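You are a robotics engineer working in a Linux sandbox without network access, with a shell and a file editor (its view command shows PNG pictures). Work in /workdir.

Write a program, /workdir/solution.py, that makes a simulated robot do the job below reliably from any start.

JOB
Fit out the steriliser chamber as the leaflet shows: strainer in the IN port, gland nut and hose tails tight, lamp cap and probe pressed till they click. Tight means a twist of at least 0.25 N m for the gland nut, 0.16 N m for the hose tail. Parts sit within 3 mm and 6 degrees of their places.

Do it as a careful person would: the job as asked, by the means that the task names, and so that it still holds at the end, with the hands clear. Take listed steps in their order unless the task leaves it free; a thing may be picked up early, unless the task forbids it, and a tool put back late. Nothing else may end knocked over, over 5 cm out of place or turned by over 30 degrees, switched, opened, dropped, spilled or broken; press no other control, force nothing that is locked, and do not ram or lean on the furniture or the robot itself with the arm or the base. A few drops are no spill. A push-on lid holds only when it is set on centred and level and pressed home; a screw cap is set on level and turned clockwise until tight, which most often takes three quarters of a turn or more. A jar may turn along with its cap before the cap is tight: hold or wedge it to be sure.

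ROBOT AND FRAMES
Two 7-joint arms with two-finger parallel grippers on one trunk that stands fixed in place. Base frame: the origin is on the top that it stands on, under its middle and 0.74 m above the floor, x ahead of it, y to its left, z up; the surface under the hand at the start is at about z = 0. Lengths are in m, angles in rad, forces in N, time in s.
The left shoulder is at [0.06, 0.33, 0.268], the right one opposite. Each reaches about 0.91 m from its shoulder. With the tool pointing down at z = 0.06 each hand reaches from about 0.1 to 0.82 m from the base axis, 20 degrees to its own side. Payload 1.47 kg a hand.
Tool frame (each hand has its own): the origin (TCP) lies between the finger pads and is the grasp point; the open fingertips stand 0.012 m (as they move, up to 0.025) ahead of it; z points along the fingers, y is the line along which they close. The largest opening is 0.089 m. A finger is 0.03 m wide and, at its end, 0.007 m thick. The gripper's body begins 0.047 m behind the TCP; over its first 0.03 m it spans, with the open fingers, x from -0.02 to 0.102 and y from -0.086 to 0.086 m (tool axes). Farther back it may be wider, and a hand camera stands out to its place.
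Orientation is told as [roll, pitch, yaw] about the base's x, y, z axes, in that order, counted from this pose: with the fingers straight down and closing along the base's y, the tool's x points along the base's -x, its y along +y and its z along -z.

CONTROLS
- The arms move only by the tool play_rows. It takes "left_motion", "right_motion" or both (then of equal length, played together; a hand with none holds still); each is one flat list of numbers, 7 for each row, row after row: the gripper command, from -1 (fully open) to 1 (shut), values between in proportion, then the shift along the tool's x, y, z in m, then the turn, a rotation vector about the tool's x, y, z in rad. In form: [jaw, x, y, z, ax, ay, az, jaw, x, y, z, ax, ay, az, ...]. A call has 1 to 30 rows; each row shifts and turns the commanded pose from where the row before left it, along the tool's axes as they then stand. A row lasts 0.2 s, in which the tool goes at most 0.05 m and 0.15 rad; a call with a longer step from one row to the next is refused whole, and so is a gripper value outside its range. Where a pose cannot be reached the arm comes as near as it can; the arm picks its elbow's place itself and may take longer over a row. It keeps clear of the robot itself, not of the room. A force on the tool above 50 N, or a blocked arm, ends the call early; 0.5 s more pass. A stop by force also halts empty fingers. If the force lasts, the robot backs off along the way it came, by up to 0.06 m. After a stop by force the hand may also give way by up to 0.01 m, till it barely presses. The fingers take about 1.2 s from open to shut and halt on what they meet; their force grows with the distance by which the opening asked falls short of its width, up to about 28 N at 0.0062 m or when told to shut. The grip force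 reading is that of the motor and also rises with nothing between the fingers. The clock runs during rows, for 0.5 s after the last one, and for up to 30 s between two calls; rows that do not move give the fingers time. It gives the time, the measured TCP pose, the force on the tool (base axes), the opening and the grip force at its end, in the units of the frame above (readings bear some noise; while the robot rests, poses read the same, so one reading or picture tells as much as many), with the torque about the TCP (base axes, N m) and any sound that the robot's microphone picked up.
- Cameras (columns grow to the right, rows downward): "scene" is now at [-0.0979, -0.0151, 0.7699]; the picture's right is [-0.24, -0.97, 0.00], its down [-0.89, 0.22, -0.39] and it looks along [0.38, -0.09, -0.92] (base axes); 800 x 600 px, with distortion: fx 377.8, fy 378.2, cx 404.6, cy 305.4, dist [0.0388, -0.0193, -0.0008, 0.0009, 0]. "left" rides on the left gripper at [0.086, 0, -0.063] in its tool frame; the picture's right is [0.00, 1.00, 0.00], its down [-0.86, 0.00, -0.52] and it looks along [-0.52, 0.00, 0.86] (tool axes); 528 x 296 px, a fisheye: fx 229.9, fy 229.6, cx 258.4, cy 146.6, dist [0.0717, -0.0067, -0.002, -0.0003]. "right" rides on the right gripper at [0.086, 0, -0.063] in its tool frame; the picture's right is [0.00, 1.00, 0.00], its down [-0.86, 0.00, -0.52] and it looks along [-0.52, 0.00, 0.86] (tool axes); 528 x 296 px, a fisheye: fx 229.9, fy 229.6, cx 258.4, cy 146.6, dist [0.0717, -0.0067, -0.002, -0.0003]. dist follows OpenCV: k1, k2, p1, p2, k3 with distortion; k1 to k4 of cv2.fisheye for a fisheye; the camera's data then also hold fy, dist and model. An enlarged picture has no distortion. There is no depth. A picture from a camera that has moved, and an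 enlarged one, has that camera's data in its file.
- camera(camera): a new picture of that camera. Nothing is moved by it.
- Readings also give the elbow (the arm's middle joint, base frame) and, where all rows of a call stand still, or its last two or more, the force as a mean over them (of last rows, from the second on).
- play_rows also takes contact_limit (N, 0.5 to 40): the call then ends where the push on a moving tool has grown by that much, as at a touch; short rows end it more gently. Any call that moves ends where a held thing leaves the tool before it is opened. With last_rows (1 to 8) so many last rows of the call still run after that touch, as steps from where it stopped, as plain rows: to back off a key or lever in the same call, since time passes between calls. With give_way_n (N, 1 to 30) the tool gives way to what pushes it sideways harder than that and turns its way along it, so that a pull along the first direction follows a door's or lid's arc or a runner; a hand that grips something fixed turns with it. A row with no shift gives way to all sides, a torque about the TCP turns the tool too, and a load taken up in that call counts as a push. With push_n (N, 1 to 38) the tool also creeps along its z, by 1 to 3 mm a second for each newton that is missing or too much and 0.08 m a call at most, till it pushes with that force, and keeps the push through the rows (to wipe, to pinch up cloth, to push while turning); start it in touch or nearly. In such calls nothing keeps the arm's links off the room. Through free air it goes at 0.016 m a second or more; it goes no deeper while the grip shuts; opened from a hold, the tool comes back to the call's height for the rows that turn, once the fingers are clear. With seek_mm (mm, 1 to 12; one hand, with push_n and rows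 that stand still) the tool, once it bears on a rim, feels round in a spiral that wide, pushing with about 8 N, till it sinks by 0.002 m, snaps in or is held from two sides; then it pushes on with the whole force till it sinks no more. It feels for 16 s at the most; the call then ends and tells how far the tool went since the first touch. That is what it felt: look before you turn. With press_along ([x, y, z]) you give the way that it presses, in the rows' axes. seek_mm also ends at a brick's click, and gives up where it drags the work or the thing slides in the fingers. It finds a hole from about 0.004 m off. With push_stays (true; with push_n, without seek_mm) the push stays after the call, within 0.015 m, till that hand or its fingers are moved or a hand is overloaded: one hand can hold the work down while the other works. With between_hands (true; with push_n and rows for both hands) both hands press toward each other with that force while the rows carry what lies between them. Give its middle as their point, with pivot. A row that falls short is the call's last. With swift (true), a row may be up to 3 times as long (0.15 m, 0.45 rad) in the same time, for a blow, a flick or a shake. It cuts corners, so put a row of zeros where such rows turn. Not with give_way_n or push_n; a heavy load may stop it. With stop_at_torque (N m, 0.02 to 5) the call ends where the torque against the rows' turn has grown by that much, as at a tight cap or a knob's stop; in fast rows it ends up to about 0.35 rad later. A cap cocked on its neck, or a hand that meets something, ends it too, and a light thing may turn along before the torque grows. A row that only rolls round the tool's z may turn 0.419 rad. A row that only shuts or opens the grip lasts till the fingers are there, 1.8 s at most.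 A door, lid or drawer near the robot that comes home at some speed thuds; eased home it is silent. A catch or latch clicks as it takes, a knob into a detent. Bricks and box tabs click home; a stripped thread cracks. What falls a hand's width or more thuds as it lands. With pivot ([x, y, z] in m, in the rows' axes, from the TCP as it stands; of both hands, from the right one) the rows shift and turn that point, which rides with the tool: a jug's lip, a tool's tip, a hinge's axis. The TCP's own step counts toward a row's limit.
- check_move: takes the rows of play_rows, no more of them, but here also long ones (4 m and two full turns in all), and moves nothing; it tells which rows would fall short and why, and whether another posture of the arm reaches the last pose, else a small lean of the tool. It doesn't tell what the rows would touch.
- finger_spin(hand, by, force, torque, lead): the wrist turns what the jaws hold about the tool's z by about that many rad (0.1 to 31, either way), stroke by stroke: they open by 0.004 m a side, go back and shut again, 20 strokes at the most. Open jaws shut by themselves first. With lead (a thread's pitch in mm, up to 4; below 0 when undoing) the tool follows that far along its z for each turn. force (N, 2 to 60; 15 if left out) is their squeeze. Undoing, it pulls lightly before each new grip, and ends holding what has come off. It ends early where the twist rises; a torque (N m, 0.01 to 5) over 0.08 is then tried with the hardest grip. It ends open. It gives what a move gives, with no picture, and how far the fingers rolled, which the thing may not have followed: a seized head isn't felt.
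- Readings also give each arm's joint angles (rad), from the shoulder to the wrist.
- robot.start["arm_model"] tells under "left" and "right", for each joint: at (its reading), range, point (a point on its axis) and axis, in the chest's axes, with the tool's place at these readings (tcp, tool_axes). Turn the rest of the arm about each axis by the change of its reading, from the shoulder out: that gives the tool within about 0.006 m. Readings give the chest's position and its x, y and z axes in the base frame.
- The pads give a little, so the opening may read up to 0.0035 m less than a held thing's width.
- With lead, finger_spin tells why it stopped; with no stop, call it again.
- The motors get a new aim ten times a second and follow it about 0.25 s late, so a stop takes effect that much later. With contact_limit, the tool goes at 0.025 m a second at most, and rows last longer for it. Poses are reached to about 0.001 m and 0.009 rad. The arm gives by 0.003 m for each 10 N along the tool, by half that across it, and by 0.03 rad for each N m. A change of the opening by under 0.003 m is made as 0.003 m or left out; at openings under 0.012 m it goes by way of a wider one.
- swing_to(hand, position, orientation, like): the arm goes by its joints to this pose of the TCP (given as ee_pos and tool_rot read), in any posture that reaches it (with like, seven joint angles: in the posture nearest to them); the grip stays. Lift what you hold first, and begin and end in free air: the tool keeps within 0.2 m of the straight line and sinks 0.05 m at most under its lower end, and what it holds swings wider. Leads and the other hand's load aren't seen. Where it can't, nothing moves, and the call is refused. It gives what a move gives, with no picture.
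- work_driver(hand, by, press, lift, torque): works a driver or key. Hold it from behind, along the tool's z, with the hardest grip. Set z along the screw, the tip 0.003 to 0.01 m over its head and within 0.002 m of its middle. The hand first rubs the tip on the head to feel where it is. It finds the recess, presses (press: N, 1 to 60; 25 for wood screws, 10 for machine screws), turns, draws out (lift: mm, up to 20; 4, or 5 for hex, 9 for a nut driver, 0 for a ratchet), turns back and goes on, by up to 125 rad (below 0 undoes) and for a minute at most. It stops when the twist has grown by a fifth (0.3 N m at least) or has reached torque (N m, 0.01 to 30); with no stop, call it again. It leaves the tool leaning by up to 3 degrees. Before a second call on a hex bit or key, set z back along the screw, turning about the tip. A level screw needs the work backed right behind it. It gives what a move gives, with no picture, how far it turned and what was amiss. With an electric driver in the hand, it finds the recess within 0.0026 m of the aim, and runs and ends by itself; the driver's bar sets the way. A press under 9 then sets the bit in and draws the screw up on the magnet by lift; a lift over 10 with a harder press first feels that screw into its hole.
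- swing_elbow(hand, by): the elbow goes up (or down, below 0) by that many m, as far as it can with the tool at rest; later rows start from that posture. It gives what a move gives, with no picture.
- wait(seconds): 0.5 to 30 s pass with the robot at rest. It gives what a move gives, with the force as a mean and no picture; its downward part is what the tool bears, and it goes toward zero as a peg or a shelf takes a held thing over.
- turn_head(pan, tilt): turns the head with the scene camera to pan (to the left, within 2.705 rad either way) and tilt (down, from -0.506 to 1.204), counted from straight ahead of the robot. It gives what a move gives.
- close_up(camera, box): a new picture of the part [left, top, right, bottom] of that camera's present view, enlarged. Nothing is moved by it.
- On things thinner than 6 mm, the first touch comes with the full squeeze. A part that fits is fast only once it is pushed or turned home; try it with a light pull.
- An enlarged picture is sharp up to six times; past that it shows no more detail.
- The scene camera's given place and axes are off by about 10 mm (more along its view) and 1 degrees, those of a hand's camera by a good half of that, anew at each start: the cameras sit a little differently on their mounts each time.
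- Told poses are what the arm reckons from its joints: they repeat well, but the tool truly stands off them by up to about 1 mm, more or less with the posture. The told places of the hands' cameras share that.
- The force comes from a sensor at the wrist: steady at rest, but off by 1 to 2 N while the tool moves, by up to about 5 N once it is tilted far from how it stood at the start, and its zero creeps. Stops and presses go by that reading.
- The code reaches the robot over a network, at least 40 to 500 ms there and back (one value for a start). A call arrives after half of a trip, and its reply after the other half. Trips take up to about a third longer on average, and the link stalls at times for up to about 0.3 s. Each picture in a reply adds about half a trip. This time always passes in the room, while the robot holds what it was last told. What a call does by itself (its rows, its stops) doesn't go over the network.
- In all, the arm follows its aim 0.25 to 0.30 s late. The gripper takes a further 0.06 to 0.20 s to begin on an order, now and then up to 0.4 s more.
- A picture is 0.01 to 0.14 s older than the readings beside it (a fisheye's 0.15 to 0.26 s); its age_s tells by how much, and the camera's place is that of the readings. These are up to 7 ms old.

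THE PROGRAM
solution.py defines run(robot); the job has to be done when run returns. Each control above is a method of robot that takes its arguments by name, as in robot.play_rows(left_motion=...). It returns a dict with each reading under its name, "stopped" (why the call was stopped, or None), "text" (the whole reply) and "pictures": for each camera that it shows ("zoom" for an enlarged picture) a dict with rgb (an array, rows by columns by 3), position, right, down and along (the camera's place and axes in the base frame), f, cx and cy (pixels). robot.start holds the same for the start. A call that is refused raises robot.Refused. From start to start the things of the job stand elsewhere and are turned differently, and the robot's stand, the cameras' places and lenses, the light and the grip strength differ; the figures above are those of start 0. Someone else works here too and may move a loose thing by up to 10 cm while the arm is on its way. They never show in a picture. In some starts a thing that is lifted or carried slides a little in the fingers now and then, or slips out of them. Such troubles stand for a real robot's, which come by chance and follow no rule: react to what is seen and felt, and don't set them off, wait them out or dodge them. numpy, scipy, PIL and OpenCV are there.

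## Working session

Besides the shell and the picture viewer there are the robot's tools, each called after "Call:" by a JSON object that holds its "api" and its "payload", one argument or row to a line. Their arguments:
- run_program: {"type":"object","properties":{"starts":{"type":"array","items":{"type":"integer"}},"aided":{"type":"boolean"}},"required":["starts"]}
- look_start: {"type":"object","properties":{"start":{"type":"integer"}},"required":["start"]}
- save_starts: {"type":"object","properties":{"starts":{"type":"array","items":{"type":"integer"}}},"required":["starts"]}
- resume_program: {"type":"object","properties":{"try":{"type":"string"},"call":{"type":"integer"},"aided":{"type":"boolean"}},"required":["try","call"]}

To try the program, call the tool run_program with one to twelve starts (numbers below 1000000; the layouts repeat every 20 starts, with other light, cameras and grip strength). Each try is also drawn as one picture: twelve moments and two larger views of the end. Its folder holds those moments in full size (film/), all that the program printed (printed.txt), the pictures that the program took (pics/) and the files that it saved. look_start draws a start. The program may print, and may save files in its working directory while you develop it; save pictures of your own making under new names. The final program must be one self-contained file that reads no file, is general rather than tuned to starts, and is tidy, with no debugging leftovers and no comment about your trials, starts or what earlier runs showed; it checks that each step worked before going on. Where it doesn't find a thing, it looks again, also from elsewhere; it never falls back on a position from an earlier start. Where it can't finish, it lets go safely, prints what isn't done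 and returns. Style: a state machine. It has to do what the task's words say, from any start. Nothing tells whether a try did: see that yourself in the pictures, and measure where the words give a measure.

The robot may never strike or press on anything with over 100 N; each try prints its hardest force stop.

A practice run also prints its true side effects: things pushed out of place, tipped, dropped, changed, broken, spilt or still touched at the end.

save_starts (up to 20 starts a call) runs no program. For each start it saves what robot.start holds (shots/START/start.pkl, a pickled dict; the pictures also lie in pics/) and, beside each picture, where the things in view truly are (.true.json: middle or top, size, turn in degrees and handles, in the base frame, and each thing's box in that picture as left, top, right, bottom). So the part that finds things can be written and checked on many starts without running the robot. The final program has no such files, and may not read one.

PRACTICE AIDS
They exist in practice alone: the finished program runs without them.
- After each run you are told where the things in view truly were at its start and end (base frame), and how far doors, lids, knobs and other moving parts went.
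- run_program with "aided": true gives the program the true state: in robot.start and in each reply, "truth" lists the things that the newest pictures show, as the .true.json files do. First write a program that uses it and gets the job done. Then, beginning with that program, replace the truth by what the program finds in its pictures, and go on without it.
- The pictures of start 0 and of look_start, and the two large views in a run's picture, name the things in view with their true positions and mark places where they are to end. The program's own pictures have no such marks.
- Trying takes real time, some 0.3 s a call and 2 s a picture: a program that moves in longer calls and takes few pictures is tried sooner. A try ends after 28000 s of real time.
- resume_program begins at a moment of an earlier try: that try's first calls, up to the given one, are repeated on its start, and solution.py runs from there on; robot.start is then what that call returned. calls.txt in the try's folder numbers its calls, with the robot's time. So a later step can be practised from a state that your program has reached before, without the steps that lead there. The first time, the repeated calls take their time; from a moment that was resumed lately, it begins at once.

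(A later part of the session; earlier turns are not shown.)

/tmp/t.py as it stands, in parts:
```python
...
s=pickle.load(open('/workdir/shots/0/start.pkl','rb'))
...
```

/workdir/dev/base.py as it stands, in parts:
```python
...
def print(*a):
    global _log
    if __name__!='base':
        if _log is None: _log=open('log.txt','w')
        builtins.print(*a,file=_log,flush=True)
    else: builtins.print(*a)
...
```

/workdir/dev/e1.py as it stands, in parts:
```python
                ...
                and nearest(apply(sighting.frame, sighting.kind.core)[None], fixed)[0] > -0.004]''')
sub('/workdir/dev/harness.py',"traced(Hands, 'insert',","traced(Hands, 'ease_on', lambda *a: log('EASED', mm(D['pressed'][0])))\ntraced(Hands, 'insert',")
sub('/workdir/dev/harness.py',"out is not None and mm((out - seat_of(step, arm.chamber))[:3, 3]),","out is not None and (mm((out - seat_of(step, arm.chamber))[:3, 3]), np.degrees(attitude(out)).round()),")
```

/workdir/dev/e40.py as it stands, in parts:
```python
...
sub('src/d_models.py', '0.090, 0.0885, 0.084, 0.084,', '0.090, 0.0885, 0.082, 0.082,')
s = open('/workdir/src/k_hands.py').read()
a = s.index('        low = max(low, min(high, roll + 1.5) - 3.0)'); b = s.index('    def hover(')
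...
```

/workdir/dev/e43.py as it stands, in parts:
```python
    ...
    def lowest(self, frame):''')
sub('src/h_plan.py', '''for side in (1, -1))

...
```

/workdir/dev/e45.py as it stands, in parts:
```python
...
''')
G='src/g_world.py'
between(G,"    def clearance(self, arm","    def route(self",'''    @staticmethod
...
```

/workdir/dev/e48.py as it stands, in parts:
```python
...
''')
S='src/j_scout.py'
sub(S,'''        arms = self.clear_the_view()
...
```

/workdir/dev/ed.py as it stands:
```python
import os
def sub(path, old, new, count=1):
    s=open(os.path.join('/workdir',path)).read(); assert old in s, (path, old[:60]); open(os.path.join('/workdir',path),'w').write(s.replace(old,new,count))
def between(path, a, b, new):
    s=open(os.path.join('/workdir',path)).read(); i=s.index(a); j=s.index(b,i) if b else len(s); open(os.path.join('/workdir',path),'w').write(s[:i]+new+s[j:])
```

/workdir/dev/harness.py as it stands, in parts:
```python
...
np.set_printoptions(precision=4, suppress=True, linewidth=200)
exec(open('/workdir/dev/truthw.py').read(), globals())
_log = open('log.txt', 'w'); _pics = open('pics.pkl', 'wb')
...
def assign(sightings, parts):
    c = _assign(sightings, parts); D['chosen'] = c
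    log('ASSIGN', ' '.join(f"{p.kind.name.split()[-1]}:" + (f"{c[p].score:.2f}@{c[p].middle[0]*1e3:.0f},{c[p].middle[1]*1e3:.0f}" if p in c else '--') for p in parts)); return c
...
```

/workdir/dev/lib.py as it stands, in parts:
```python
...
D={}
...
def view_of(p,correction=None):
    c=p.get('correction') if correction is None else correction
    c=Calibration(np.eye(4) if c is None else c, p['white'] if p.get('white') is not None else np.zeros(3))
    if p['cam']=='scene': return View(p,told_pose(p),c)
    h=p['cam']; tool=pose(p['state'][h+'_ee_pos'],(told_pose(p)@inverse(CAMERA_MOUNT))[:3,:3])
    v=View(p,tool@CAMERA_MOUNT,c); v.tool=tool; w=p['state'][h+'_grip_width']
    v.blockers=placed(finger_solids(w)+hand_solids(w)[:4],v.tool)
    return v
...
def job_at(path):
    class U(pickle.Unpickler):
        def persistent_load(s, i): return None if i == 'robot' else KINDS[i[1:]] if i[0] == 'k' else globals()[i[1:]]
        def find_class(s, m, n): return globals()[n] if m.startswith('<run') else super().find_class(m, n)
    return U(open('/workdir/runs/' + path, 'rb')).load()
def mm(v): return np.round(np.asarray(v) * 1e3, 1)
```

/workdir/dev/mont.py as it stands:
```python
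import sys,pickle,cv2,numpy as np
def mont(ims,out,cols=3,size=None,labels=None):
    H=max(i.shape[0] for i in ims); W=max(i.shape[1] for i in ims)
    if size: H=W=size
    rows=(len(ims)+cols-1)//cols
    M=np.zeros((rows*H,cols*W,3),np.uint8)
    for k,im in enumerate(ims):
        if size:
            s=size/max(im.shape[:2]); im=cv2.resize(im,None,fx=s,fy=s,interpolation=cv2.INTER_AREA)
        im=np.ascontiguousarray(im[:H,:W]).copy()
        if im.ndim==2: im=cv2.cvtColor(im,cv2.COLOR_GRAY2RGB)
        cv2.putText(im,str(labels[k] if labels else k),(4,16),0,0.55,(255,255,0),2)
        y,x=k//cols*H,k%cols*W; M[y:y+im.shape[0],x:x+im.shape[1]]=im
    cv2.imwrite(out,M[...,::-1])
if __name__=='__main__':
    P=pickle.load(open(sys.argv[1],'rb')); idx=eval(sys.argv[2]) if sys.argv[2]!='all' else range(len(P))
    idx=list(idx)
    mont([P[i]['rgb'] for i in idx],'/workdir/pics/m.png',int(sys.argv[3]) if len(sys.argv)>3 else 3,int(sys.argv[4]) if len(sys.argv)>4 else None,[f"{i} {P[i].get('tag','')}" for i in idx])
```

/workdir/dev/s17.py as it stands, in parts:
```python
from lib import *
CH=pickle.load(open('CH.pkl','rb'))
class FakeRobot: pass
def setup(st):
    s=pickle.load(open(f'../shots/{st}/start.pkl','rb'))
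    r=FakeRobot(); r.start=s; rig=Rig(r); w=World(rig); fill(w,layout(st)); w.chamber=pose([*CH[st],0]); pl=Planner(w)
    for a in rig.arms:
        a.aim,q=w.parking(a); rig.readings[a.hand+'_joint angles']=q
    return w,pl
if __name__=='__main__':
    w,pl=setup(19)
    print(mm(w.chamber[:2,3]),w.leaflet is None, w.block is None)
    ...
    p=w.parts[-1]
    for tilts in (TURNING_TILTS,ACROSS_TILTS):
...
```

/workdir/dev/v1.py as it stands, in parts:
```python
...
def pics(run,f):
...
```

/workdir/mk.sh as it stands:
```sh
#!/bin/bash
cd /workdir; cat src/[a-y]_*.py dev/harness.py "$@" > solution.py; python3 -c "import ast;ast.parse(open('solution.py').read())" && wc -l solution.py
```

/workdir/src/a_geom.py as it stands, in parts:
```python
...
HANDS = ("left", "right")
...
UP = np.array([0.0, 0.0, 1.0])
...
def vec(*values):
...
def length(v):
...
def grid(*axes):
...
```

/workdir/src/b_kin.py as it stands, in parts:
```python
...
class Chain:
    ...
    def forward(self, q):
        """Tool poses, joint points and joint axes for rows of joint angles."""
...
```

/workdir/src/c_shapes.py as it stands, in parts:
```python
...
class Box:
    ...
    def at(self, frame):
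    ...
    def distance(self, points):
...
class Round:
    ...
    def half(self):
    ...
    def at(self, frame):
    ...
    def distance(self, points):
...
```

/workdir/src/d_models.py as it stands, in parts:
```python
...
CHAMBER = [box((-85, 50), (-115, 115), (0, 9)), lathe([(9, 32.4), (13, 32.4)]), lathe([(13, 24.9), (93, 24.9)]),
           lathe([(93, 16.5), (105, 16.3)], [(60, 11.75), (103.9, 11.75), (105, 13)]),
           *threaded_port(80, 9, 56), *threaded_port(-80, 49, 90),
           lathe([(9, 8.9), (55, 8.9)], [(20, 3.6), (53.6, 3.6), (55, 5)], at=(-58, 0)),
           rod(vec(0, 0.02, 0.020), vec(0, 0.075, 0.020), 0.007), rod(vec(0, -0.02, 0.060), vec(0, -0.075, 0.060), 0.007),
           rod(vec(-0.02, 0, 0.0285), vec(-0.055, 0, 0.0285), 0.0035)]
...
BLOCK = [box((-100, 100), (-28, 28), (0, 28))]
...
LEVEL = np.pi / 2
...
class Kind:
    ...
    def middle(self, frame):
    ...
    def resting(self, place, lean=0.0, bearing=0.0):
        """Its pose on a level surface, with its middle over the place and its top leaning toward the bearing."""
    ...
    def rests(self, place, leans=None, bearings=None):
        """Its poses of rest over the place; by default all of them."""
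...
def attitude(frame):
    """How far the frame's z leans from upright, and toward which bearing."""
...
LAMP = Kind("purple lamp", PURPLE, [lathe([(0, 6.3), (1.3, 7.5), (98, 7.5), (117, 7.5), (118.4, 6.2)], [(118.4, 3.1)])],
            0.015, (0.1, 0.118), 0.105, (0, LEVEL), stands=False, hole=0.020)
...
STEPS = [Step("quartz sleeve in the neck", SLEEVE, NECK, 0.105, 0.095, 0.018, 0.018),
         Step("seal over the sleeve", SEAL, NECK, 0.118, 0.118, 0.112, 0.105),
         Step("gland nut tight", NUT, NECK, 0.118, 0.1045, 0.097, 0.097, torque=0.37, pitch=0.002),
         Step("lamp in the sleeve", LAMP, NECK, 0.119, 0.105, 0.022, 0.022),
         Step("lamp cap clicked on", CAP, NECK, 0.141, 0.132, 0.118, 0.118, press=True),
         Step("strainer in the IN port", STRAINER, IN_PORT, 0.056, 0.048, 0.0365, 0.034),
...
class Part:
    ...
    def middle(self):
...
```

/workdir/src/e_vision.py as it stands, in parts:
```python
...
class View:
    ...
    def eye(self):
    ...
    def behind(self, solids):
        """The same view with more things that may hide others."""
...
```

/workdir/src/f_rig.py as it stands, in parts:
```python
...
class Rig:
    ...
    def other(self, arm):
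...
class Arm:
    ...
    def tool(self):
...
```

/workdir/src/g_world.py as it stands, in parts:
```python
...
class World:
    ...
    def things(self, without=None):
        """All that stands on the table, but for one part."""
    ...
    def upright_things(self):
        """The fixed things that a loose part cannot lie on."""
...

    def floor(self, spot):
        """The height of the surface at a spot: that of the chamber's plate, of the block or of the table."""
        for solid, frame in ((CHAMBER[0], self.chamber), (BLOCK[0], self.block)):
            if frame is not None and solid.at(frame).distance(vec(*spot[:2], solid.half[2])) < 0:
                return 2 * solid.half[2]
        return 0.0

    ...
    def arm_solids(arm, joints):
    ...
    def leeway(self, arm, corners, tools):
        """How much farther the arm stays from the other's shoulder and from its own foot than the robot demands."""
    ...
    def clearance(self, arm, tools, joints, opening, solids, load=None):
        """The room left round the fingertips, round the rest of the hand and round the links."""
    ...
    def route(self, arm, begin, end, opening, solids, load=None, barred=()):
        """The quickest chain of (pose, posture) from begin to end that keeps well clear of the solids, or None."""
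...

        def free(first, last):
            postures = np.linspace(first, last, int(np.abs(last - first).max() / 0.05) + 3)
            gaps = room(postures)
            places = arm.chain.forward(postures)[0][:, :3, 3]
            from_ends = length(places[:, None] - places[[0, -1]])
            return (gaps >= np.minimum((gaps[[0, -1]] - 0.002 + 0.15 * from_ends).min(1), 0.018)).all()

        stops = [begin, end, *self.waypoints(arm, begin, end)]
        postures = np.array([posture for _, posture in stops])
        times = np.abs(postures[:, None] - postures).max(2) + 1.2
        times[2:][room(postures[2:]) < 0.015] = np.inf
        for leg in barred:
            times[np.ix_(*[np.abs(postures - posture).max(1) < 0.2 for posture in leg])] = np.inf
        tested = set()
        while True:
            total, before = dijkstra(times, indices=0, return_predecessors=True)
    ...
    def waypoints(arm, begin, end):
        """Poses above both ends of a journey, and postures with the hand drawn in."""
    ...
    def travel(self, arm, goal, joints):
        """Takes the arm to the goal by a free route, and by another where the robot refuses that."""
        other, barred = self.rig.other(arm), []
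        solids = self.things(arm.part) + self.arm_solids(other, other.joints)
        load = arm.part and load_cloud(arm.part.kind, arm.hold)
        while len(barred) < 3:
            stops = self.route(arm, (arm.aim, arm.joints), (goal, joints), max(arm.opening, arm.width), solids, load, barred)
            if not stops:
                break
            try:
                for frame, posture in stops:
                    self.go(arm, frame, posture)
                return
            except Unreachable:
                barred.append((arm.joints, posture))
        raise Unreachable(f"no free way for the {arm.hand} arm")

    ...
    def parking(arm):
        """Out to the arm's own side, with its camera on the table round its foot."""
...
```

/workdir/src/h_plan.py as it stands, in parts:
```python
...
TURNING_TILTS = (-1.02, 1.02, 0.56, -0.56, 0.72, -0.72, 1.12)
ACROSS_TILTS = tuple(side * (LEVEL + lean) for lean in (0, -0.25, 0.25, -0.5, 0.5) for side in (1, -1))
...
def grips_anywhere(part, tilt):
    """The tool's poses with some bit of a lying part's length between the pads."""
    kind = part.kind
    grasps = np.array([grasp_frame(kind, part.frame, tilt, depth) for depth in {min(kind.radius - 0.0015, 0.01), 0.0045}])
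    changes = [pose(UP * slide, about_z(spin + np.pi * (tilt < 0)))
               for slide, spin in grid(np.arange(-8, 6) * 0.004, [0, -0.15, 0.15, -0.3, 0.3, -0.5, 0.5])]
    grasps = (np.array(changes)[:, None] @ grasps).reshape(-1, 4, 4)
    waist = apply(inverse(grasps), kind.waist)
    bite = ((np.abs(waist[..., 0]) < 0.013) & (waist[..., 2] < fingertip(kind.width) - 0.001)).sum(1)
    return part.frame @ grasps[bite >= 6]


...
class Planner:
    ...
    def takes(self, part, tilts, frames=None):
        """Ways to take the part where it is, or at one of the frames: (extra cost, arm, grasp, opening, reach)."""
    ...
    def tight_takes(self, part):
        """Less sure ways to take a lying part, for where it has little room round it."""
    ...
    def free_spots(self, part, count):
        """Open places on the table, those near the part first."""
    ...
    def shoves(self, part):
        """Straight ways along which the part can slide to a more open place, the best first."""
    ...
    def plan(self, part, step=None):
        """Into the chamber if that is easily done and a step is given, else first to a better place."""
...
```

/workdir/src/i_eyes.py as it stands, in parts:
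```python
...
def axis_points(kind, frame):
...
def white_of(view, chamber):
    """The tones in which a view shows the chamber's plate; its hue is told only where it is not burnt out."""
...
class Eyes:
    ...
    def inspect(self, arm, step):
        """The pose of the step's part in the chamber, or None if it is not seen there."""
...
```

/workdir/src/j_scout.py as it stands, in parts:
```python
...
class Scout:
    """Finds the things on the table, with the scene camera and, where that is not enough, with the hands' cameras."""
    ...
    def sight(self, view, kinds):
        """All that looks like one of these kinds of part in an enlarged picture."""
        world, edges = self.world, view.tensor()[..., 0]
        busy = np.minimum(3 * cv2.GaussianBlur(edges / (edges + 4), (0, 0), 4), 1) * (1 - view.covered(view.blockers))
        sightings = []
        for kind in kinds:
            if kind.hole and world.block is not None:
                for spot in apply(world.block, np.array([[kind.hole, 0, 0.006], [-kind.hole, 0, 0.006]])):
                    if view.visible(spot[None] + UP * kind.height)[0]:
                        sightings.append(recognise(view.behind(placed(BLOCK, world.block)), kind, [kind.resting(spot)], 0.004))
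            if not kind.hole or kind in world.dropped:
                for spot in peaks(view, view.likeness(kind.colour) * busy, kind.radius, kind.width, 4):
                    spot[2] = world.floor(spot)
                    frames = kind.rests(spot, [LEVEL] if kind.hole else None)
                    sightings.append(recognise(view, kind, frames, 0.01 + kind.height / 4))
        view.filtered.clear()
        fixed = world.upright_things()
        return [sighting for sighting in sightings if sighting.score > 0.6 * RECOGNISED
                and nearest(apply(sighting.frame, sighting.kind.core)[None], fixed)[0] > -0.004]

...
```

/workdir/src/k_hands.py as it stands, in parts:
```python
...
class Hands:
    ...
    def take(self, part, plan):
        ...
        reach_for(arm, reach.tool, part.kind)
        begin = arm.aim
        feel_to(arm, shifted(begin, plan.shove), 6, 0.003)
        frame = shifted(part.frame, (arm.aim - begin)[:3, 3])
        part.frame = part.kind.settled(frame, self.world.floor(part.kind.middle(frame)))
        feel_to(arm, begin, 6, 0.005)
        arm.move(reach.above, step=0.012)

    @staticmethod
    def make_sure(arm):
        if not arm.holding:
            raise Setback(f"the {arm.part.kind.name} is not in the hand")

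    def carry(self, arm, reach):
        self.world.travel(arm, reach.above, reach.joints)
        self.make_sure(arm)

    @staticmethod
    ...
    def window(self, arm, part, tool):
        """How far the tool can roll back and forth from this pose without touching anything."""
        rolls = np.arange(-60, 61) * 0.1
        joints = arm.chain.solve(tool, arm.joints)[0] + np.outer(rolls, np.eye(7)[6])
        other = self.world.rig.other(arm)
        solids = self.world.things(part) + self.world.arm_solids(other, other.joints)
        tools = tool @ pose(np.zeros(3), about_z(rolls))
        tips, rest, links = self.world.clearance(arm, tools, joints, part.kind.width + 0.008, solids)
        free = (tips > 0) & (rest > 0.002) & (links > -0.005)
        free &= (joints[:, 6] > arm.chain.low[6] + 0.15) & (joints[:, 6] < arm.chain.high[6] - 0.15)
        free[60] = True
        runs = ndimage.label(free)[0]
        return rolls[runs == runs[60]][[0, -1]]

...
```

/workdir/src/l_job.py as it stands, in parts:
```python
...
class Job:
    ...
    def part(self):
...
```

```bash
cd /workdir/dev; ls ../runs/032_start14/cp_2[3-7]* | xargs -n1 basename | tr '\n' ' '; cat > w5.py <<'E'
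from lib import *
for cp in ('261_screw','267_check','269_check','272_check'):
    j=job_at(f'032_start14/cp_{cp}.pkl'); a=j.rig.arms[0]; o=j.rig.arms[1]
    T,pts,_=a.chain.forward(a.joints); 
    print(cp,a.joints,mm(pts[0,[2,3,4,6]]).tolist(),'leeway',mm(j.world.leeway(a,pts[:,[1,2,3,4,6]],T)),'other',mm(o.tool[:3,3]),o.joints)
print(a.chain.low,a.chain.high)
E
python3 w5.py; grep -n "^ *# 2[45][0-9] .*swing" ../runs/032_start14/log.txt | cut -c1-200; grep -h "robot's body\|itself" ../runs/0[23]*/log.txt | grep -v check_move | cut -c1-110 | head -20
```

```text
cp_240_check.pkl cp_243_choose.pkl cp_243_take.pkl cp_254_insert.pkl cp_261_screw.pkl cp_267_check.pkl cp_269_check.pkl cp_272_check.pkl cp_277_screw.pkl 261_screw [ 1.054  0.152 -0.063  2.159  0.014  0.833  2.032] [[81.8, 291.4, 557.8], [110.2, 248.0, 549.8], [278.6, -6.6, 376.1], [320.5, -69.7, 278.9]] leeway [30.] other [ 238.6 -642.4  318.4] [-1.051 -0.405  0.002  2.178 -0.003  1.367  0.002]
267_check [ 2.26   1.19  -1.799  1.983  1.133  1.614  3.061] [[-113.2, 120.1, 377.0], [-70.9, 91.0, 388.0], [245.8, -52.9, 435.9], [319.9, -69.9, 338.9]] leeway [30.] other [ 238.6 -642.3  318.4] [-1.051 -0.405  0.002  2.178 -0.003  1.367  0.002]
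269_check [ 2.248  1.194 -1.841  1.951  1.119  1.665  3.061] [[-110.9, 117.7, 375.9], [-68.3, 90.0, 388.9], [245.6, -53.0, 454.7], [319.7, -69.8, 357.7]] leeway [30.] other [ 238.6 -642.3  318.4] [-1.051 -0.405  0.002  2.178 -0.003  1.367  0.002]
272_check [ 1.932  0.73  -1.511  1.89   0.866  1.709  2.812] [[-9.3, 147.2, 486.4], [38.9, 126.5, 484.3], [367.8, 9.7, 445.2], [396.0, -6.7, 326.4]] leeway [30.] other [ 238.3 -642.2  318.3] [-1.051 -0.407  0.     2.18  -0.003  1.367  0.002]
[-3.0543 -2.0246 -3.0543 -0.0524 -3.0543 -1.6581 -3.0543] [3.0543 2.0595 3.0543 3.1591 3.0543 3.1067 3.0543]
286:  # 244 521.5 swing r   p [428.5, -378.9, 242.9] [0.0, -0.005, 1.682] F [-0.2, 0.2, 0.0] T [-0.03, -0.04, -0.01] w 0.0248 0.1 
287:  # 245 523.9 swing r   p [238.4, -642.8, 318.9] [0.002, 0.002, 2.091] F [-0.4, 0.2, 0.2] T [-0.03, -0.06, 0.01] w 0.0248 0.0 
289:  # 247 527.6 swing l   p [498.9, 262.3, 386.0] [0.002, 0.0, -2.093] F [0.2, -0.1, 1.0] T [0.02, 0.04, 0.0] w 0.07 0.0 
290:  # 248 530.0 swing l   p [155.2, -107.1, 101.9] [0.002, 0.001, -2.098] F [0.4, -0.2, 1.1] T [0.03, 0.07, 0.0] w 0.07 0.1 
298:  # 255 544.2 swing l   p [319.4, -70.5, 198.1] [-0.001, 0.0, -2.093] F [0.1, -0.2, 0.5] T [0.03, 0.02, 0.0] w 0.05 22.1 
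RES camfar -0.3 [(0.025, 0.1, " meet the robot's body"), (0.055, 0.1, " meet the robot's body"), (0.09, 0.1, "
RES camfar -0.56 [(0.025, 0.09, " meet the robot's body"), (0.055, 0.1, " meet the robot's body"), (0.09, 0.1,
RES camfar -0.8 [(0.025, 0.09, " meet the robot's body"), (0.055, 0.105, " meet the robot's body"), (0.09, 0.1
RES camfar -1.02 [(0.025, 0.09, " meet the robot's body"), (0.055, 0.105, " meet the robot's body"), (0.09, 0.
RES camfar -1.25 [(0.025, 0.1, " meet the robot's body"), (0.055, 0.105, " meet the robot's body"), (0.09, 0.1
RES camnear 0 [(0.025, 0.16, " meet the robot's body"), (0.055, 0.16, " meet the robot's body"), (0.09, 0.16, 
RES camnear 0.3 [(0.025, 0.16, " meet the robot's body"), (0.055, 0.145, " meet the robot's body"), (0.09, 0.1
RES camnear 0.56 [(0.025, 0.125, " meet the robot's body"), (0.055, 0.115, " meet the robot's body"), (0.09, 0
RES camnear 0.8 [(0.025, 0.09, " meet the robot's body"), (0.055, 0.105, " meet the robot's body"), (0.09, 0.1
RES camnear 1.02 [(0.025, 0.09, " meet the robot's body"), (0.055, 0.105, " meet the robot's body"), (0.09, 0.
RES side 0.56 [(0.025, 0.15, " meet the robot's body"), (0.055, 0.145, " meet the robot's body"), (0.09, 0.135
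RES diag 0 [(0.025, 0.16, " meet the robot's body"), (0.055, 0.16, '(1 is at the shoulder)'), (0.09, 0.14, '(1
RES diag -0.56 [(0.025, 0.105, " meet the robot's body"), (0.055, 0.115, " meet the robot's body"), (0.09, 0.1
RES diag -1.02 [(0.025, 0.11, " meet the robot's body"), (0.055, 0.12, " meet the robot's body"), (0.09, 0.115
RES right hand would fall short: row 11, 12, 13, 14, 15, 16, 17, 18, 19, 20, 21, 22, 23, 24 (row 11: the arm w
  # 264 561.2 play_ l (9, [-0.1, -0.2, -0.5], [-0.0, 0.0, -2.85])  p [320.3, -68.8, 129.5] [0.0, 0.0, -0.304] 
  # 265 562.1 play_ l (1, [-0.2, -0.8, 0.3], [0.0, 0.0, -0.26])  p [320.2, -68.9, 129.6] [0.0, 0.0, -0.304] F 
  # 269 570.5 play_ l (13, [0.0, 0.0, -60.0], [0.0, 0.0, 0.0]) {'contact_limit': 10} p [320.0, -69.8, 208.1] [
```

```bash
cd /workdir/dev; cat > w6.py <<'E'
from lib import *
j=job_at('032_start11/cp_320_choose.pkl'); pl=j.planner; part=j.part
for a in j.rig.arms: print(a.hand, a.chain.axes[6]@a.chain.tool[:3,2])
print(mm(axis_points(LAMP,part.frame)), np.degrees(attitude(part.frame)), mm(j.world.chamber[:3,3]))
print('turning',len(list(pl.takes(part,TURNING_TILTS))),'across',len(list(pl.takes(part,ACROSS_TILTS))),'tight',len(pl.tight_takes(part)),'shoves',len(pl.shoves(part)), 'spots', pl.free_spots(part,3))
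E
python3 w6.py; ls ../runs/032_start11/film | head -20; cat t7.py
```

```text
left -0.9999999999990086
right 0.9999999999976187
[[446.  -38.1   7.5]
 [334.1 -76.8   7.5]] [  90.     -160.8961] [ 321.  -120.7    0. ]
turning 0 across 0 tight 0 shoves 0 spots [array([ 0.26, -0.5 ,  0.  ]), array([0.42, 0.38, 0.  ]), array([0.44, 0.28, 0.  ])]
from s17 import *
rng=np.random.default_rng(int(sys.argv[1])); out=[]
for it in range(int(sys.argv[2])):
    st=int(rng.integers(20)); w,pl=setup(st); i=int(rng.choice([1,2,4,5,6,7,8]))
    for s,p in list(zip(STEPS,w.parts))[:i]: p.fitted=True; p.frame=seat_of(s,w.chamber)
    part=w.parts[i]; kind=part.kind
    while True:
        rel=vec(*STEPS[i].place,0)+vec(*rng.normal(0,.045,2),0); spot=w.chamber[:3,3]+rel; spot[2]=w.floor(spot)
        lean={'sleeve seal':[0],'gland nut':[0,np.pi],'lamp cap':[0,LEVEL,LEVEL,np.pi],'inlet strainer':[LEVEL],'hose tail':[0,LEVEL,LEVEL],'temperature probe':[LEVEL]}[kind.name]
        part.frame=kind.resting(spot,rng.choice(lean),rng.uniform(0,7))
        if nearest(apply(part.frame,load_cloud(kind,np.eye(4)))[None]+UP*.0005,w.things(part))[0]>0: break
    if len(sys.argv)>3 and 'FAIL' not in open(sys.argv[3]).read().split('\n')[it]: continue
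    t=time.time(); p=pl.plan(part,STEPS[i]); txt=''; fr=part.frame
    for k in range(3):
        if not p or p.shove is None: break
        txt+=f'SHOVE{mm(p.shove[:2]).round()} '; f=shifted(part.frame,p.shove); part.frame=kind.settled(f,w.floor(kind.middle(f))); p=pl.plan(part,STEPS[i])
    if p and p.shove is not None: p=None
    part.frame=fr
    print(st,i,kind.name[-6:],mm(rel[:2]).round(),np.degrees(attitude(part.frame)).round(),txt,'FAIL' if not p else (round(float(p.cost),1),p.target.fits),round(time.time()-t),flush=True)ls: cannot access '../runs/032_start11/film': No such file or directory
```

```bash
cd /workdir/dev; python3 - <<'E'
from ed import *
sub('src/k_hands.py','''+ np.outer(rolls, np.eye(7)[6])''','''+ np.outer(rolls, np.eye(7)[6] * (arm.chain.axes[6] @ arm.chain.tool[:3, 2]))''')
between('src/g_world.py','    def floor(self','    @staticmethod\n    def arm_solids','''    def floor(self, spots):
        """The height of the surface at spots: that of the chamber's plate, of the block or of the table."""
        heights = 0 * spots[..., 2]
        for solid, frame in ((CHAMBER[0], self.chamber), (BLOCK[0], self.block)):
            if frame is not None:
                heights = heights + 2 * solid.half[2] * (solid.at(frame).distance(spots * [1, 1, 0] + UP * solid.half[2]) < 0)
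        return heights

    def propped(self, kind, frame):
        """How a long part lies at this place and bearing; an edge may prop up one of its ends."""
        along, slopes = np.linspace(-0.5, 0.5, 41) * kind.height, np.linspace(-0.5, 0.5, 51)
        heights = (self.floor(kind.middle(frame) + np.outer(along, frame[:3, 2])) - np.outer(slopes, along)).max(1)
        slope = slopes[heights.argmin()]
        place = [*kind.middle(frame)[:2], heights.min() - abs(slope) * kind.height / 2]
        return kind.resting(place, LEVEL - math.atan(slope), attitude(frame)[1])

''')
sub('src/j_scout.py','''                    frames = kind.rests(spot, [LEVEL] if kind.hole else None)
''','''                    frames = [world.propped(kind, frame) for frame in kind.rests(spot, [LEVEL])] if kind.hole else kind.rests(spot)
''')
sub('src/h_plan.py','grid(np.arange(-8, 6) * 0.004, [0,','grid(np.linspace(min(0.03 - kind.height, -0.032), 0.02, 14), [0,')
E
cat >> w6.py <<'E'
part.frame=j.world.propped(LAMP,part.frame); print(mm(axis_points(LAMP,part.frame)))
t=time.time(); p=pl.plan(part,STEPS[3]); print(p and (p.arm.hand,p.cost,mm(p.take.tool[:3,3]),p.take.tool[:3,2],p.shove),time.time()-t)
E
python3 w6.py; sed -n 484,500p ../runs/032_start14/log.txt | cut -c1-200; cat s17.py
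```

```text
left -0.9999999999990086
right 0.9999999999976187
[[446.  -38.1   7.5]
 [334.1 -76.8   7.5]] [  90.     -160.8961] [ 321.  -120.7    0. ]
turning 0 across 0 tight 6 shoves 0 spots [array([ 0.26, -0.5 ,  0.  ]), array([0.42, 0.38, 0.  ]), array([0.44, 0.28, 0.  ])]
[[445.7 -38.2   8.3]
 [334.4 -76.7  20.1]]
('left', np.float64(3.2942686239373034), array([394.4, -48.6,  36. ]), array([ 0.2393, -0.2201, -0.9457]), None) 14.30492901802063
  # 410 910.1 play_ l (7, [-7.6, 3.7, -72.4], [0.0, 0.0, 0.0])  p [389.8, -168.2, 101.4] [0.295, -0.529, 0.246] F [0.5, 0.2, 0.7] T [-0.04, 0.11, 0.0] w 0.028 23.6 left joints allow a turn about the t
STATE set_down cap call 410 time 910.1 real 2976 cpu 343 MB 400
  # 411 912.2 swing l   p [243.8, -73.6, 386.2] [-0.007, 0.002, 0.618] F [0.5, 0.2, 0.7] T [-0.02, 0.08, 0.01] w 0.028 23.6 stops so far: 1, the hardest at 50 N
  # 412 915.6 swing l   p [308.1, -299.7, 77.7] [-0.004, 1.018, 2.093] F [0.8, 0.3, 0.8] T [0.06, 0.1, -0.11] w 0.028 23.5 stops so far: 1, the hardest at 50 N
  # 413 919.1 play_ l (14, [-34.1, 0.0, 20.9], [0.0, 0.0, 0.0]) {'contact_limit': 4.0} p [308.5, -299.9, 38.5] [-0.004, 1.018, 2.093] F [0.8, 0.2, 1.0] T [0.08, 0.11, -0.1] w 0.028 23.4 left joints al
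  # 414 921.9 play_ l (10, [-11.9, 0.0, 7.3], [0.0, 0.0, 0.0]) {'contact_limit': 2.5} p [308.9, -300.4, 27.8] [-0.004, 1.018, 2.093] F [0.8, 0.1, 1.8] T [0.05, 0.1, -0.1] w 0.028 23.5 left joints allo
  # 415 923.2 play_ l (1, [0.0, 0.0, 0.0], [0.0, 0.0, 0.0])  p [307.9, -299.6, 27.8] [-0.004, 1.018, 2.093] F [0.6, 0.3, 1.1] T [0.08, 0.09, -0.08] w 0.036 0.0 left joints allow a turn about the tool'
  # 416 924.3 play_ l (2, [42.7, 0.0, -26.2], [0.0, 0.0, 0.0])  p [308.1, -299.7, 76.3] [-0.003, 1.016, 2.091] F [0.6, 0.0, 0.9] T [0.09, 0.08, -0.08] w 0.036 0.0 left joints allow a turn about the to
STATE choose cap call 416 time 924.3 real 3037 cpu 344 MB 400
PLAN lamp cap left tilt 0.0 cost 1.6 fits True take [ 320.7 -320.7   32.7] put [319.9 -70.4 150.7]
STATE take cap call 416 time 924.3 real 3037 cpu 344 MB 400
  # 417 926.1 play_ l (1, [0.0, 0.0, 0.0], [0.0, 0.0, 0.0])  p [308.4, -299.6, 77.9] [-0.004, 1.018, 2.093] F [0.8, 0.1, 0.9] T [0.07, 0.09, -0.09] w 0.048 0.1 left joints allow a turn about the tool'
PRINT TAKE: no free way for the left arm
STATE recover cap call 417 time 926.1 real 3043 cpu 345 MB 400
  # 418 928.4 play_ l (1, [0.0, 0.0, 0.0], [0.0, 0.0, 0.0])  p [308.4, -299.6, 77.9] [-0.004, 1.018, 2.093] F [0.8, 0.1, 1.1] T [0.1, 0.11, -0.09] w 0.056 0.2 left joints allow a turn about the tool's
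  # 419 931.7 play_ l (13, [51.1, 0.0, -31.4], [0.0, 0.0, 0.0]) {'contact_limit': 10} p [308.4, -299.8, 136.9] [-0.004, 1.018, 2.091] F [0.6, 0.5, 0.9] T [0.05, 0.08, -0.1] w 0.056 0.0 left joints all
STATE find_parts cap call 419 time 931.7 real 3056 cpu 345 MB 400
from lib import *
CH=pickle.load(open('CH.pkl','rb'))
class FakeRobot: pass
def setup(st):
    s=pickle.load(open(f'../shots/{st}/start.pkl','rb'))
    r=FakeRobot(); r.start=s; rig=Rig(r); w=World(rig); fill(w,layout(st)); w.chamber=pose([*CH[st],0]); pl=Planner(w)
    for a in rig.arms:
        a.aim,q=w.parking(a); rig.readings[a.hand+'_joint angles']=q
    return w,pl
if __name__=='__main__':
    w,pl=setup(19)
    print(mm(w.chamber[:2,3]),w.leaflet is None, w.block is None)
    for p in w.parts: print(p.kind.name,mm(p.middle),np.degrees(attitude(p.frame)).round())
    p=w.parts[-1]
    for tilts in (TURNING_TILTS,ACROSS_TILTS):
        print([(round(x,1),a.hand,round(math.atan2(g[2,0],-g[2,2]),2),round(o,3),round(t.cost,1)) for x,a,g,o,t in pl.takes(p,p.frame[None],tilts)])
```

```bash
cd /workdir/dev; cat > w7.py <<'E'
from lib import *
j=job_at('032_start14/cp_416_take.pkl'); w=j.world; plan=j.plan; a=plan.arm; o=j.rig.other(a)
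solids=w.things(None)+w.arm_solids(o,o.joints)
b=(a.aim,a.joints); e=(plan.take.above,plan.take.joints)
print(a.joints,e[1],mm(o.tool[:3,3]))
stops=[b,e,*w.waypoints(a,b,e)]; Q=np.array([q for _,q in stops]); T=a.chain.forward(Q)[0]
for t,c in zip(T,np.array(w.clearance(a,T,Q,0.048,solids)).T): print(mm(t[:3,3]),mm(c))
print(w.route(a,b,e,0.048,solids) is not None, w.route(a,w.parking(a),e,0.048,solids) is not None, w.route(a,b,w.parking(a),0.048,solids) is not None)
for k in (2,3):
  q=np.linspace(Q[0],Q[k],8); print(mm(np.min(w.clearance(a,a.chain.forward(q)[0],q,0.048,solids),0)))
E
python3 w7.py
```

```text
[ 1.3    0.785  0.005  2.007  0.354 -0.682 -0.147] [ 1.1893  1.0002 -0.      0.872  -0.0001  1.2693 -1.9521] [ 239.1 -641.3  318.2]
[ 308.4 -299.4   76.6] [25.6 28.1 30. ]
[ 320.7 -320.7  107.7] [30. 30. 30.]
[ 308.2 -299.6  117.9] [30. 30. 30.]
[ 308.2 -299.6  177.9] [30.  30.  27.1]
[ 308.2 -299.6  257.9] [30.  30.  19.2]
[ 308.2 -299.6  357.9] [30.  30.  26.8]
[ 320.7 -320.7  147.7] [30. 30. 30.]
[151.9  -1.8 287.4] [30. 30. 30.]
[178.5 -97.8 385.7] [30.  30.  26.1]
[170.1   3.8 287.4] [30. 30. 30.]
[202.  -90.6 385.7] [30. 30. 30.]
[188.   10.4 287.4] [30. 30. 30.]
[225.  -82.1 385.7] [30. 30. 30.]
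False True True
[25.6 30.  30.  30.  30.  30.  30.  30. ]
[25.6 30.  30.  30.  30.  30.  28.3 27.1]
```

```bash
cd /workdir/dev; python3 - <<'E'
from ed import *
sub('src/g_world.py','stops = [begin, end, *self.waypoints(arm, begin, end)]','stops = [begin, end, self.parking(arm), *self.waypoints(arm, begin, end)]')
sub('dev/harness.py',"exec(open('/workdir/dev/truthw.py').read(), globals())","KINDS = {s.kind.name: s.kind for s in STEPS}")
E
cat truthw.py | head -8; python3 w7.py | tail -3; cat t8.py; cat none.py; ls ../runs/043_start8 | grep -v cp_
```

```text
import json as _json
KINDS={k.name:k for k in (SLEEVE,SEAL,NUT,LAMP,CAP,STRAINER,TAIL,PROBE)}
def truth_frame(t):
    k=KINDS[t['name']]; c=vec(*t['centre']); yaw=math.radians(t['yaw']); tilt=math.radians(t['tilt'])
    if k is PROBE:
        axis=vec(-math.cos(yaw)*math.sin(tilt),-math.sin(yaw)*math.sin(tilt),abs(math.cos(tilt)))
    else: axis=vec(math.cos(yaw)*math.sin(tilt),math.sin(yaw)*math.sin(tilt),math.cos(tilt))
    if t['tilt']>80 and t['tilt']<100 and c[2]<0.03: return k.resting([c[0],c[1],0],LEVEL,math.atan2(axis[1],axis[0]))
False True True
[25.6 30.  30.  30.  30.  30.  30.  30. ]
[25.6 30.  30.  30.  30.  30.  28.3 27.1]
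from v1 import *
# offline smoke test of search code paths
job=job_at('031_start7/cp_330_choose.pkl'); w=job.world; w.dropped={STRAINER:vec(.33,.02,.1)}
spot=vec(.348,-.003,.017)
for a in w.rig.arms:
    r=job.eyes.vantage(a,spot,SPINS[::2],[-.3],.32,w.upright_things()); print(r and mm((r.tool@CAMERA_MOUNT)[:3,3]))
P=pics('031_start7',lambda p:47<=p['i']<59); views=[view_of(p).behind(w.upright_things()) for p in P]
calling=job.scout.chart(views)
for i in range(5):
    spot = COARSE[(ndimage.gaussian_filter(calling.reshape(COARSE_SHAPE), 4).ravel() * calling ** 0.5).argmax()]; print(mm(spot))
    view=views[0] if i else None; apart = length((COARSE - spot)[:, :2])
    calling[(apart < 0.03) | (apart < 0.1) & (view.visible(COARSE + UP * 0.015) if view else True)] *= 0.005
p=job.planner.plan(job.part,job.step); print(p and (p.cost,p.shove,p.arm.hand,p.take.tool[:3,:3].round(2),mm(p.take.tool[:3,3])))
for run in ('031_start19','031_start4'):
  for p in pics(run,lambda p:'inspect' in p['tag'] or p['tag']=='lamp:approach>locate'):
    from types import SimpleNamespace as NS
    v=view_of(p); parts=[Part(KINDS[q[0]],q[1],q[2]) for q in p['parts']]
    idx=next(i for i,q in enumerate(parts) if not q.fitted)
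    if 'locate' in p['tag']:
        v=v.behind(placed(BLOCK,p['block'])); F=parts[3].frame
        print('loc',round(recognise(v,LAMP,[F],.018).score,2),'neg',round(recognise(v,LAMP,[shifted(F,(p['block'][:3,3]-F[:3,3])*[2,2,0])],.004).score,2)); continue
    eyes=Eyes(NS(parts=parts),None); arm=NS(chamber=p['chamber'],look=lambda *a:v); out=[]
    for j in (idx,idx+1):
        if j>8 or STEPS[j].place!=STEPS[idx].place: continue
        parts[idx].fitted=j>idx; f=eyes.inspect(arm,STEPS[j])
        out.append(f"{STEPS[j].kind.name[-6:]} {D['share']:.2f} {D['tint']:.2f} "+(f"dz {1e3*(f[2,3]-STEPS[j].home):.1f}" if f is not None else 'NONE'))
    print(' NEG '.join(out))

calls.txt
film
film.png
log.txt
pics
pics.pkl
printed.txt
solution.py
```

```bash
cd /workdir/dev; python3 - <<'E'
from ed import *
sub('src/g_world.py','stops = [begin, end, self.parking(arm), *self.waypoints(arm, begin, end)]','stops = [begin, end, *self.waypoints(arm, begin, end)]')
sub('src/g_world.py','''        while len(barred) < 3:
            stops = self.route(arm, (arm.aim, arm.joints), (goal, joints), max(arm.opening, arm.width), solids, load, barred)
            if not stops:
''','''
        def way(begin, end):
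            return self.route(arm, begin, end, max(arm.opening, arm.width), solids, load, barred)
        while len(barred) < 3:
            here, there, aside = (arm.aim, arm.joints), (goal, joints), self.parking(arm)
            stops = way(here, there) or ((out := way(here, aside)) and (back := way(aside, there)) and out + back)
            if not stops:
''')
sub('src/g_world.py','''Takes the arm to the goal by a free route, and by another where the robot refuses that.''','''Takes the arm to the goal by a free route, if need be by way of its parking place, and by another where it is refused.''')
E
cat > w8.py <<'E'
from v1 import *
# regression of scouting and inspection with the new white and colours
for run in sys.argv[1:]:
    j=job_at(run+'/'+sorted((f for f in os.listdir('../runs/'+run) if f.endswith('choose.pkl')),key=lambda f:int(f.split('_')[1]))[0]); w=j.world
    P=pics(run,lambda p:'calibrate' in p['tag'] or 'overview' in p['tag'] and p['tag'].startswith('sleeve') or 'inspect' in p['tag'])
    white={}
    for h in HANDS:
        cal=[p for p in P if p['cam']==h and 'calibrate' in p['tag']]; a=j.rig.arms[h=='right']
        white[h]=white_of(view_of(cal[2],a.calibration.correction),a.chamber)
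    cal=[p for p in P if p['cam']=='scene' and 'calibrate' in p['tag']]; white['scene']=white_of(view_of(cal[0],j.rig.calibration.correction),w.chamber)
    for p in P: p['white']=white[p['cam']]
    arms=[s for a in j.rig.arms for s in w.arm_solids(a,w.parking(a)[1])[:4]]
    ov=[p for p in P if 'overview' in p['tag']][1:13]
    views=[view_of(p).behind(w.upright_things()+(arms if p['cam']=='scene' else [])) for p in ov]
    old=[q.middle if q.frame is not None else vec(9,9,9) for q in w.parts]; kinds=list(dict.fromkeys(q.kind for q in w.parts))
    S=[s for v in views for s in j.scout.sight(v,kinds)]; c=Scout.assign(S,w.parts)
    print(run,white['scene'].round(2),j.rig.calibration.white.round(2),' '.join(f"{q.kind.name[-4:]}:"+(f"{c[q].score:.2f}/{min(length(c[q].middle-o) for o in old)*1e3:.0f}" if q in c else '--') for q in w.parts),flush=True)
    from types import SimpleNamespace as NS
    out=[]
    for p in P:
        if 'inspect' not in p['tag']: continue
        v=view_of(p); parts=[Part(KINDS[q[0]],q[1],q[2]) for q in p['parts']]; idx=next(i for i,q in enumerate(parts) if not q.fitted)
        f=Eyes(NS(parts=parts),None).inspect(NS(chamber=p['chamber'],look=lambda *a:v),STEPS[idx])
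        out.append(f"{STEPS[idx].kind.name[-4:]} {D['share']:.2f}/{D['tint']:.2f} "+(f"{1e3*(f[2,3]-STEPS[idx].home):.1f}" if f is not None else 'NONE'))
    print('   ',', '.join(out),flush=True)
E
(python3 w8.py 032_start9 032_start13 032_start6 > w8a.txt 2>&1 &) ; python3 w8.py 032_start12 031_start4 032_start8 2>&1; sleep 20; cat w8a.txt
```

```text
032_start12 [0.11 0.02 5.45] [0.11 0.02 5.46] eeve:0.67/0 seal:0.95/0  nut:0.89/0 lamp:0.81/0  cap:0.81/0 iner:0.73/0 tail:0.46/0 tail:0.38/16 robe:0.63/0
    eeve 0.41/0.98 0.1, seal 0.62/1.00 8.3, seal 0.67/0.69 -0.4,  nut 0.56/0.99 0.2, lamp 0.67/0.16 0.3,  cap 0.67/0.59 2.3,  cap 0.64/0.58 1.4, iner 0.62/0.85 -0.2, tail 0.54/0.83 0.0, tail 0.51/0.85 -0.8, robe 0.51/0.96 11.9, robe 0.70/0.94 0.7
031_start4 [0.12 0.01 5.4 ] [0.12 0.01 5.41] eeve:0.67/0 seal:0.95/0  nut:0.87/0 lamp:0.80/2  cap:0.60/0 iner:0.78/0 tail:0.66/0 tail:0.29/1 robe:0.58/0
    eeve 0.49/0.97 0.7, seal 0.59/0.92 7.4, seal 0.59/0.67 -0.6,  nut 0.48/1.00 -0.5, lamp 0.63/0.06 1.1,  cap 0.58/0.64 1.4,  cap 0.57/0.61 0.5, iner 0.65/0.91 -2.3, tail 0.45/0.85 -2.1, tail 0.52/0.88 -0.9, robe 0.71/0.81 11.8, robe 0.00/0.00 NONE, robe 0.78/0.94 -0.6
032_start8 [0.05 0.01 5.43] [0.05 0.01 5.43] eeve:0.66/0 seal:0.93/0  nut:0.86/0 lamp:0.76/0  cap:0.87/0 iner:0.75/0 tail:0.63/0 tail:0.47/0 robe:0.41/1
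    eeve 0.51/1.00 -0.4, seal 0.66/1.00 8.7, seal 0.64/0.94 8.7, seal 0.64/0.96 8.3, seal 0.24/0.17 NONE, seal 0.35/0.00 NONE, seal 0.48/0.00 NONE, seal 0.24/0.00 NONE, seal 0.39/0.00 NONE, seal 0.47/0.00 NONE, seal 0.24/0.00 NONE, seal 0.39/0.00 NONE, seal 0.47/0.00 NONE, seal 0.25/0.00 NONE, seal 0.38/0.00 NONE, seal 0.46/0.00 NONE, seal 0.25/0.00 NONE, seal 0.37/0.00 NONE, seal 0.46/0.00 NONE
032_start9 [0.09 0.01 5.55] [0.05 0.01 5.55] eeve:0.66/0 seal:0.92/0  nut:0.84/0 lamp:0.76/0  cap:0.90/0 iner:0.70/0 tail:0.62/0 tail:0.49/0 robe:0.45/0
    eeve 0.53/0.91 0.3, seal 0.65/0.94 8.7, seal 0.62/0.94 7.4, seal 0.60/0.94 7.2, seal 0.68/0.92 7.5, seal 0.66/0.68 -0.7,  nut 0.61/1.00 0.1, lamp 0.41/0.22 3.1, lamp 0.58/0.18 1.2,  cap 0.56/0.62 -0.6,  cap 0.76/0.61 0.1, iner 0.75/0.89 -0.2, tail 0.58/0.83 -0.7, tail 0.57/0.87 -0.2, robe 0.65/0.92 4.1, robe 0.66/0.00 -1.3
032_start13 [0.03 0.01 5.47] [0.02 0.01 5.48] eeve:0.63/0 seal:0.93/0  nut:0.87/0 lamp:0.77/0  cap:0.92/0 iner:0.70/0 tail:0.37/1 tail:0.32/2 robe:0.66/0
    eeve 0.47/0.80 1.2, seal 0.59/0.94 8.2, seal 0.61/0.67 -0.7,  nut 0.55/1.00 -0.0, lamp 0.59/0.12 0.8,  cap 0.70/0.64 1.2,  cap 0.72/0.61 0.3, iner 0.66/0.83 -1.9, tail 0.45/0.73 -2.1, tail 0.49/0.77 -1.6, robe 0.68/0.92 14.3, robe 0.00/0.00 NONE, robe 0.76/0.94 -0.2
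032_start6 [0.12 0.01 5.42] [0.12 0.01 5.42] eeve:0.68/0 seal:0.95/0  nut:0.89/0 lamp:0.78/0  cap:0.87/0 iner:0.75/0 tail:0.53/0 tail:0.35/1 robe:0.61/0
    eeve 0.57/1.00 0.2, seal 0.46/0.00 NONE, seal 0.28/0.00 NONE, seal 0.46/0.00 NONE, seal 0.28/0.00 NONE, seal 0.47/0.00 NONE, seal 0.29/0.00 NONE, seal 0.44/0.00 NONE, seal 0.28/0.00 NONE, seal 0.44/0.00 NONE
```

```bash
cd /workdir; echo "D['limit'] = 7000" > dev/lim.py; ./mk.sh dev/lim.py; python3 -m pyflakes solution.py 2>&1 | head; grep -n "open(" solution.py | cut -c1-120; cd dev; python3 t6.py "[1,7]" 2>&1 | tail -5 | cut -c1-300
```

```text
2546 solution.py
python3.13: No module named pyflakes
2441:_log = open('log.txt', 'w'); _pics = open('pics.pkl', 'wb')
2538:    with open(f'cp_{D["n"]}_{name}.pkl', 'wb') as f: _P(f).dump(job)
2542:    u = _U(open(path, 'rb')); u.robot = robot; job = u.load(); D['n'] = int(path.split('cp_')[1].split('_')[0])
1 EARLY tail:l1.6/4.3 |slee:l0.0/1.6 |seal:l0.0/1.3 |nut:r0.0/1.1 |lamp:l0.0/1.0 |cap:r0.0/1.2 |stra:r0.0/2.1 |tail:l1.0/1.7 l0.0/2.1 |tail:r-1.8/1.5 r1.0/1.9 r0.0/1.3 |prob:r-1.0/2.4  29
7 slee:l-0.3/2.3 |seal:r-0.5/2.3 r0.0/1.6 |nut:r0.0/1.1 |lamp:l-0.3/1.5 |cap:r-0.6/2.1 r0.0/1.8 |stra:l0.0/1.9 |tail:r-1.8/1.8 r1.0/1.6 r0.0/1.6 |tail:l1.8/2.1 r1.0/1.9 r0.0/1.0 |prob:l1.0/1.8  29
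```

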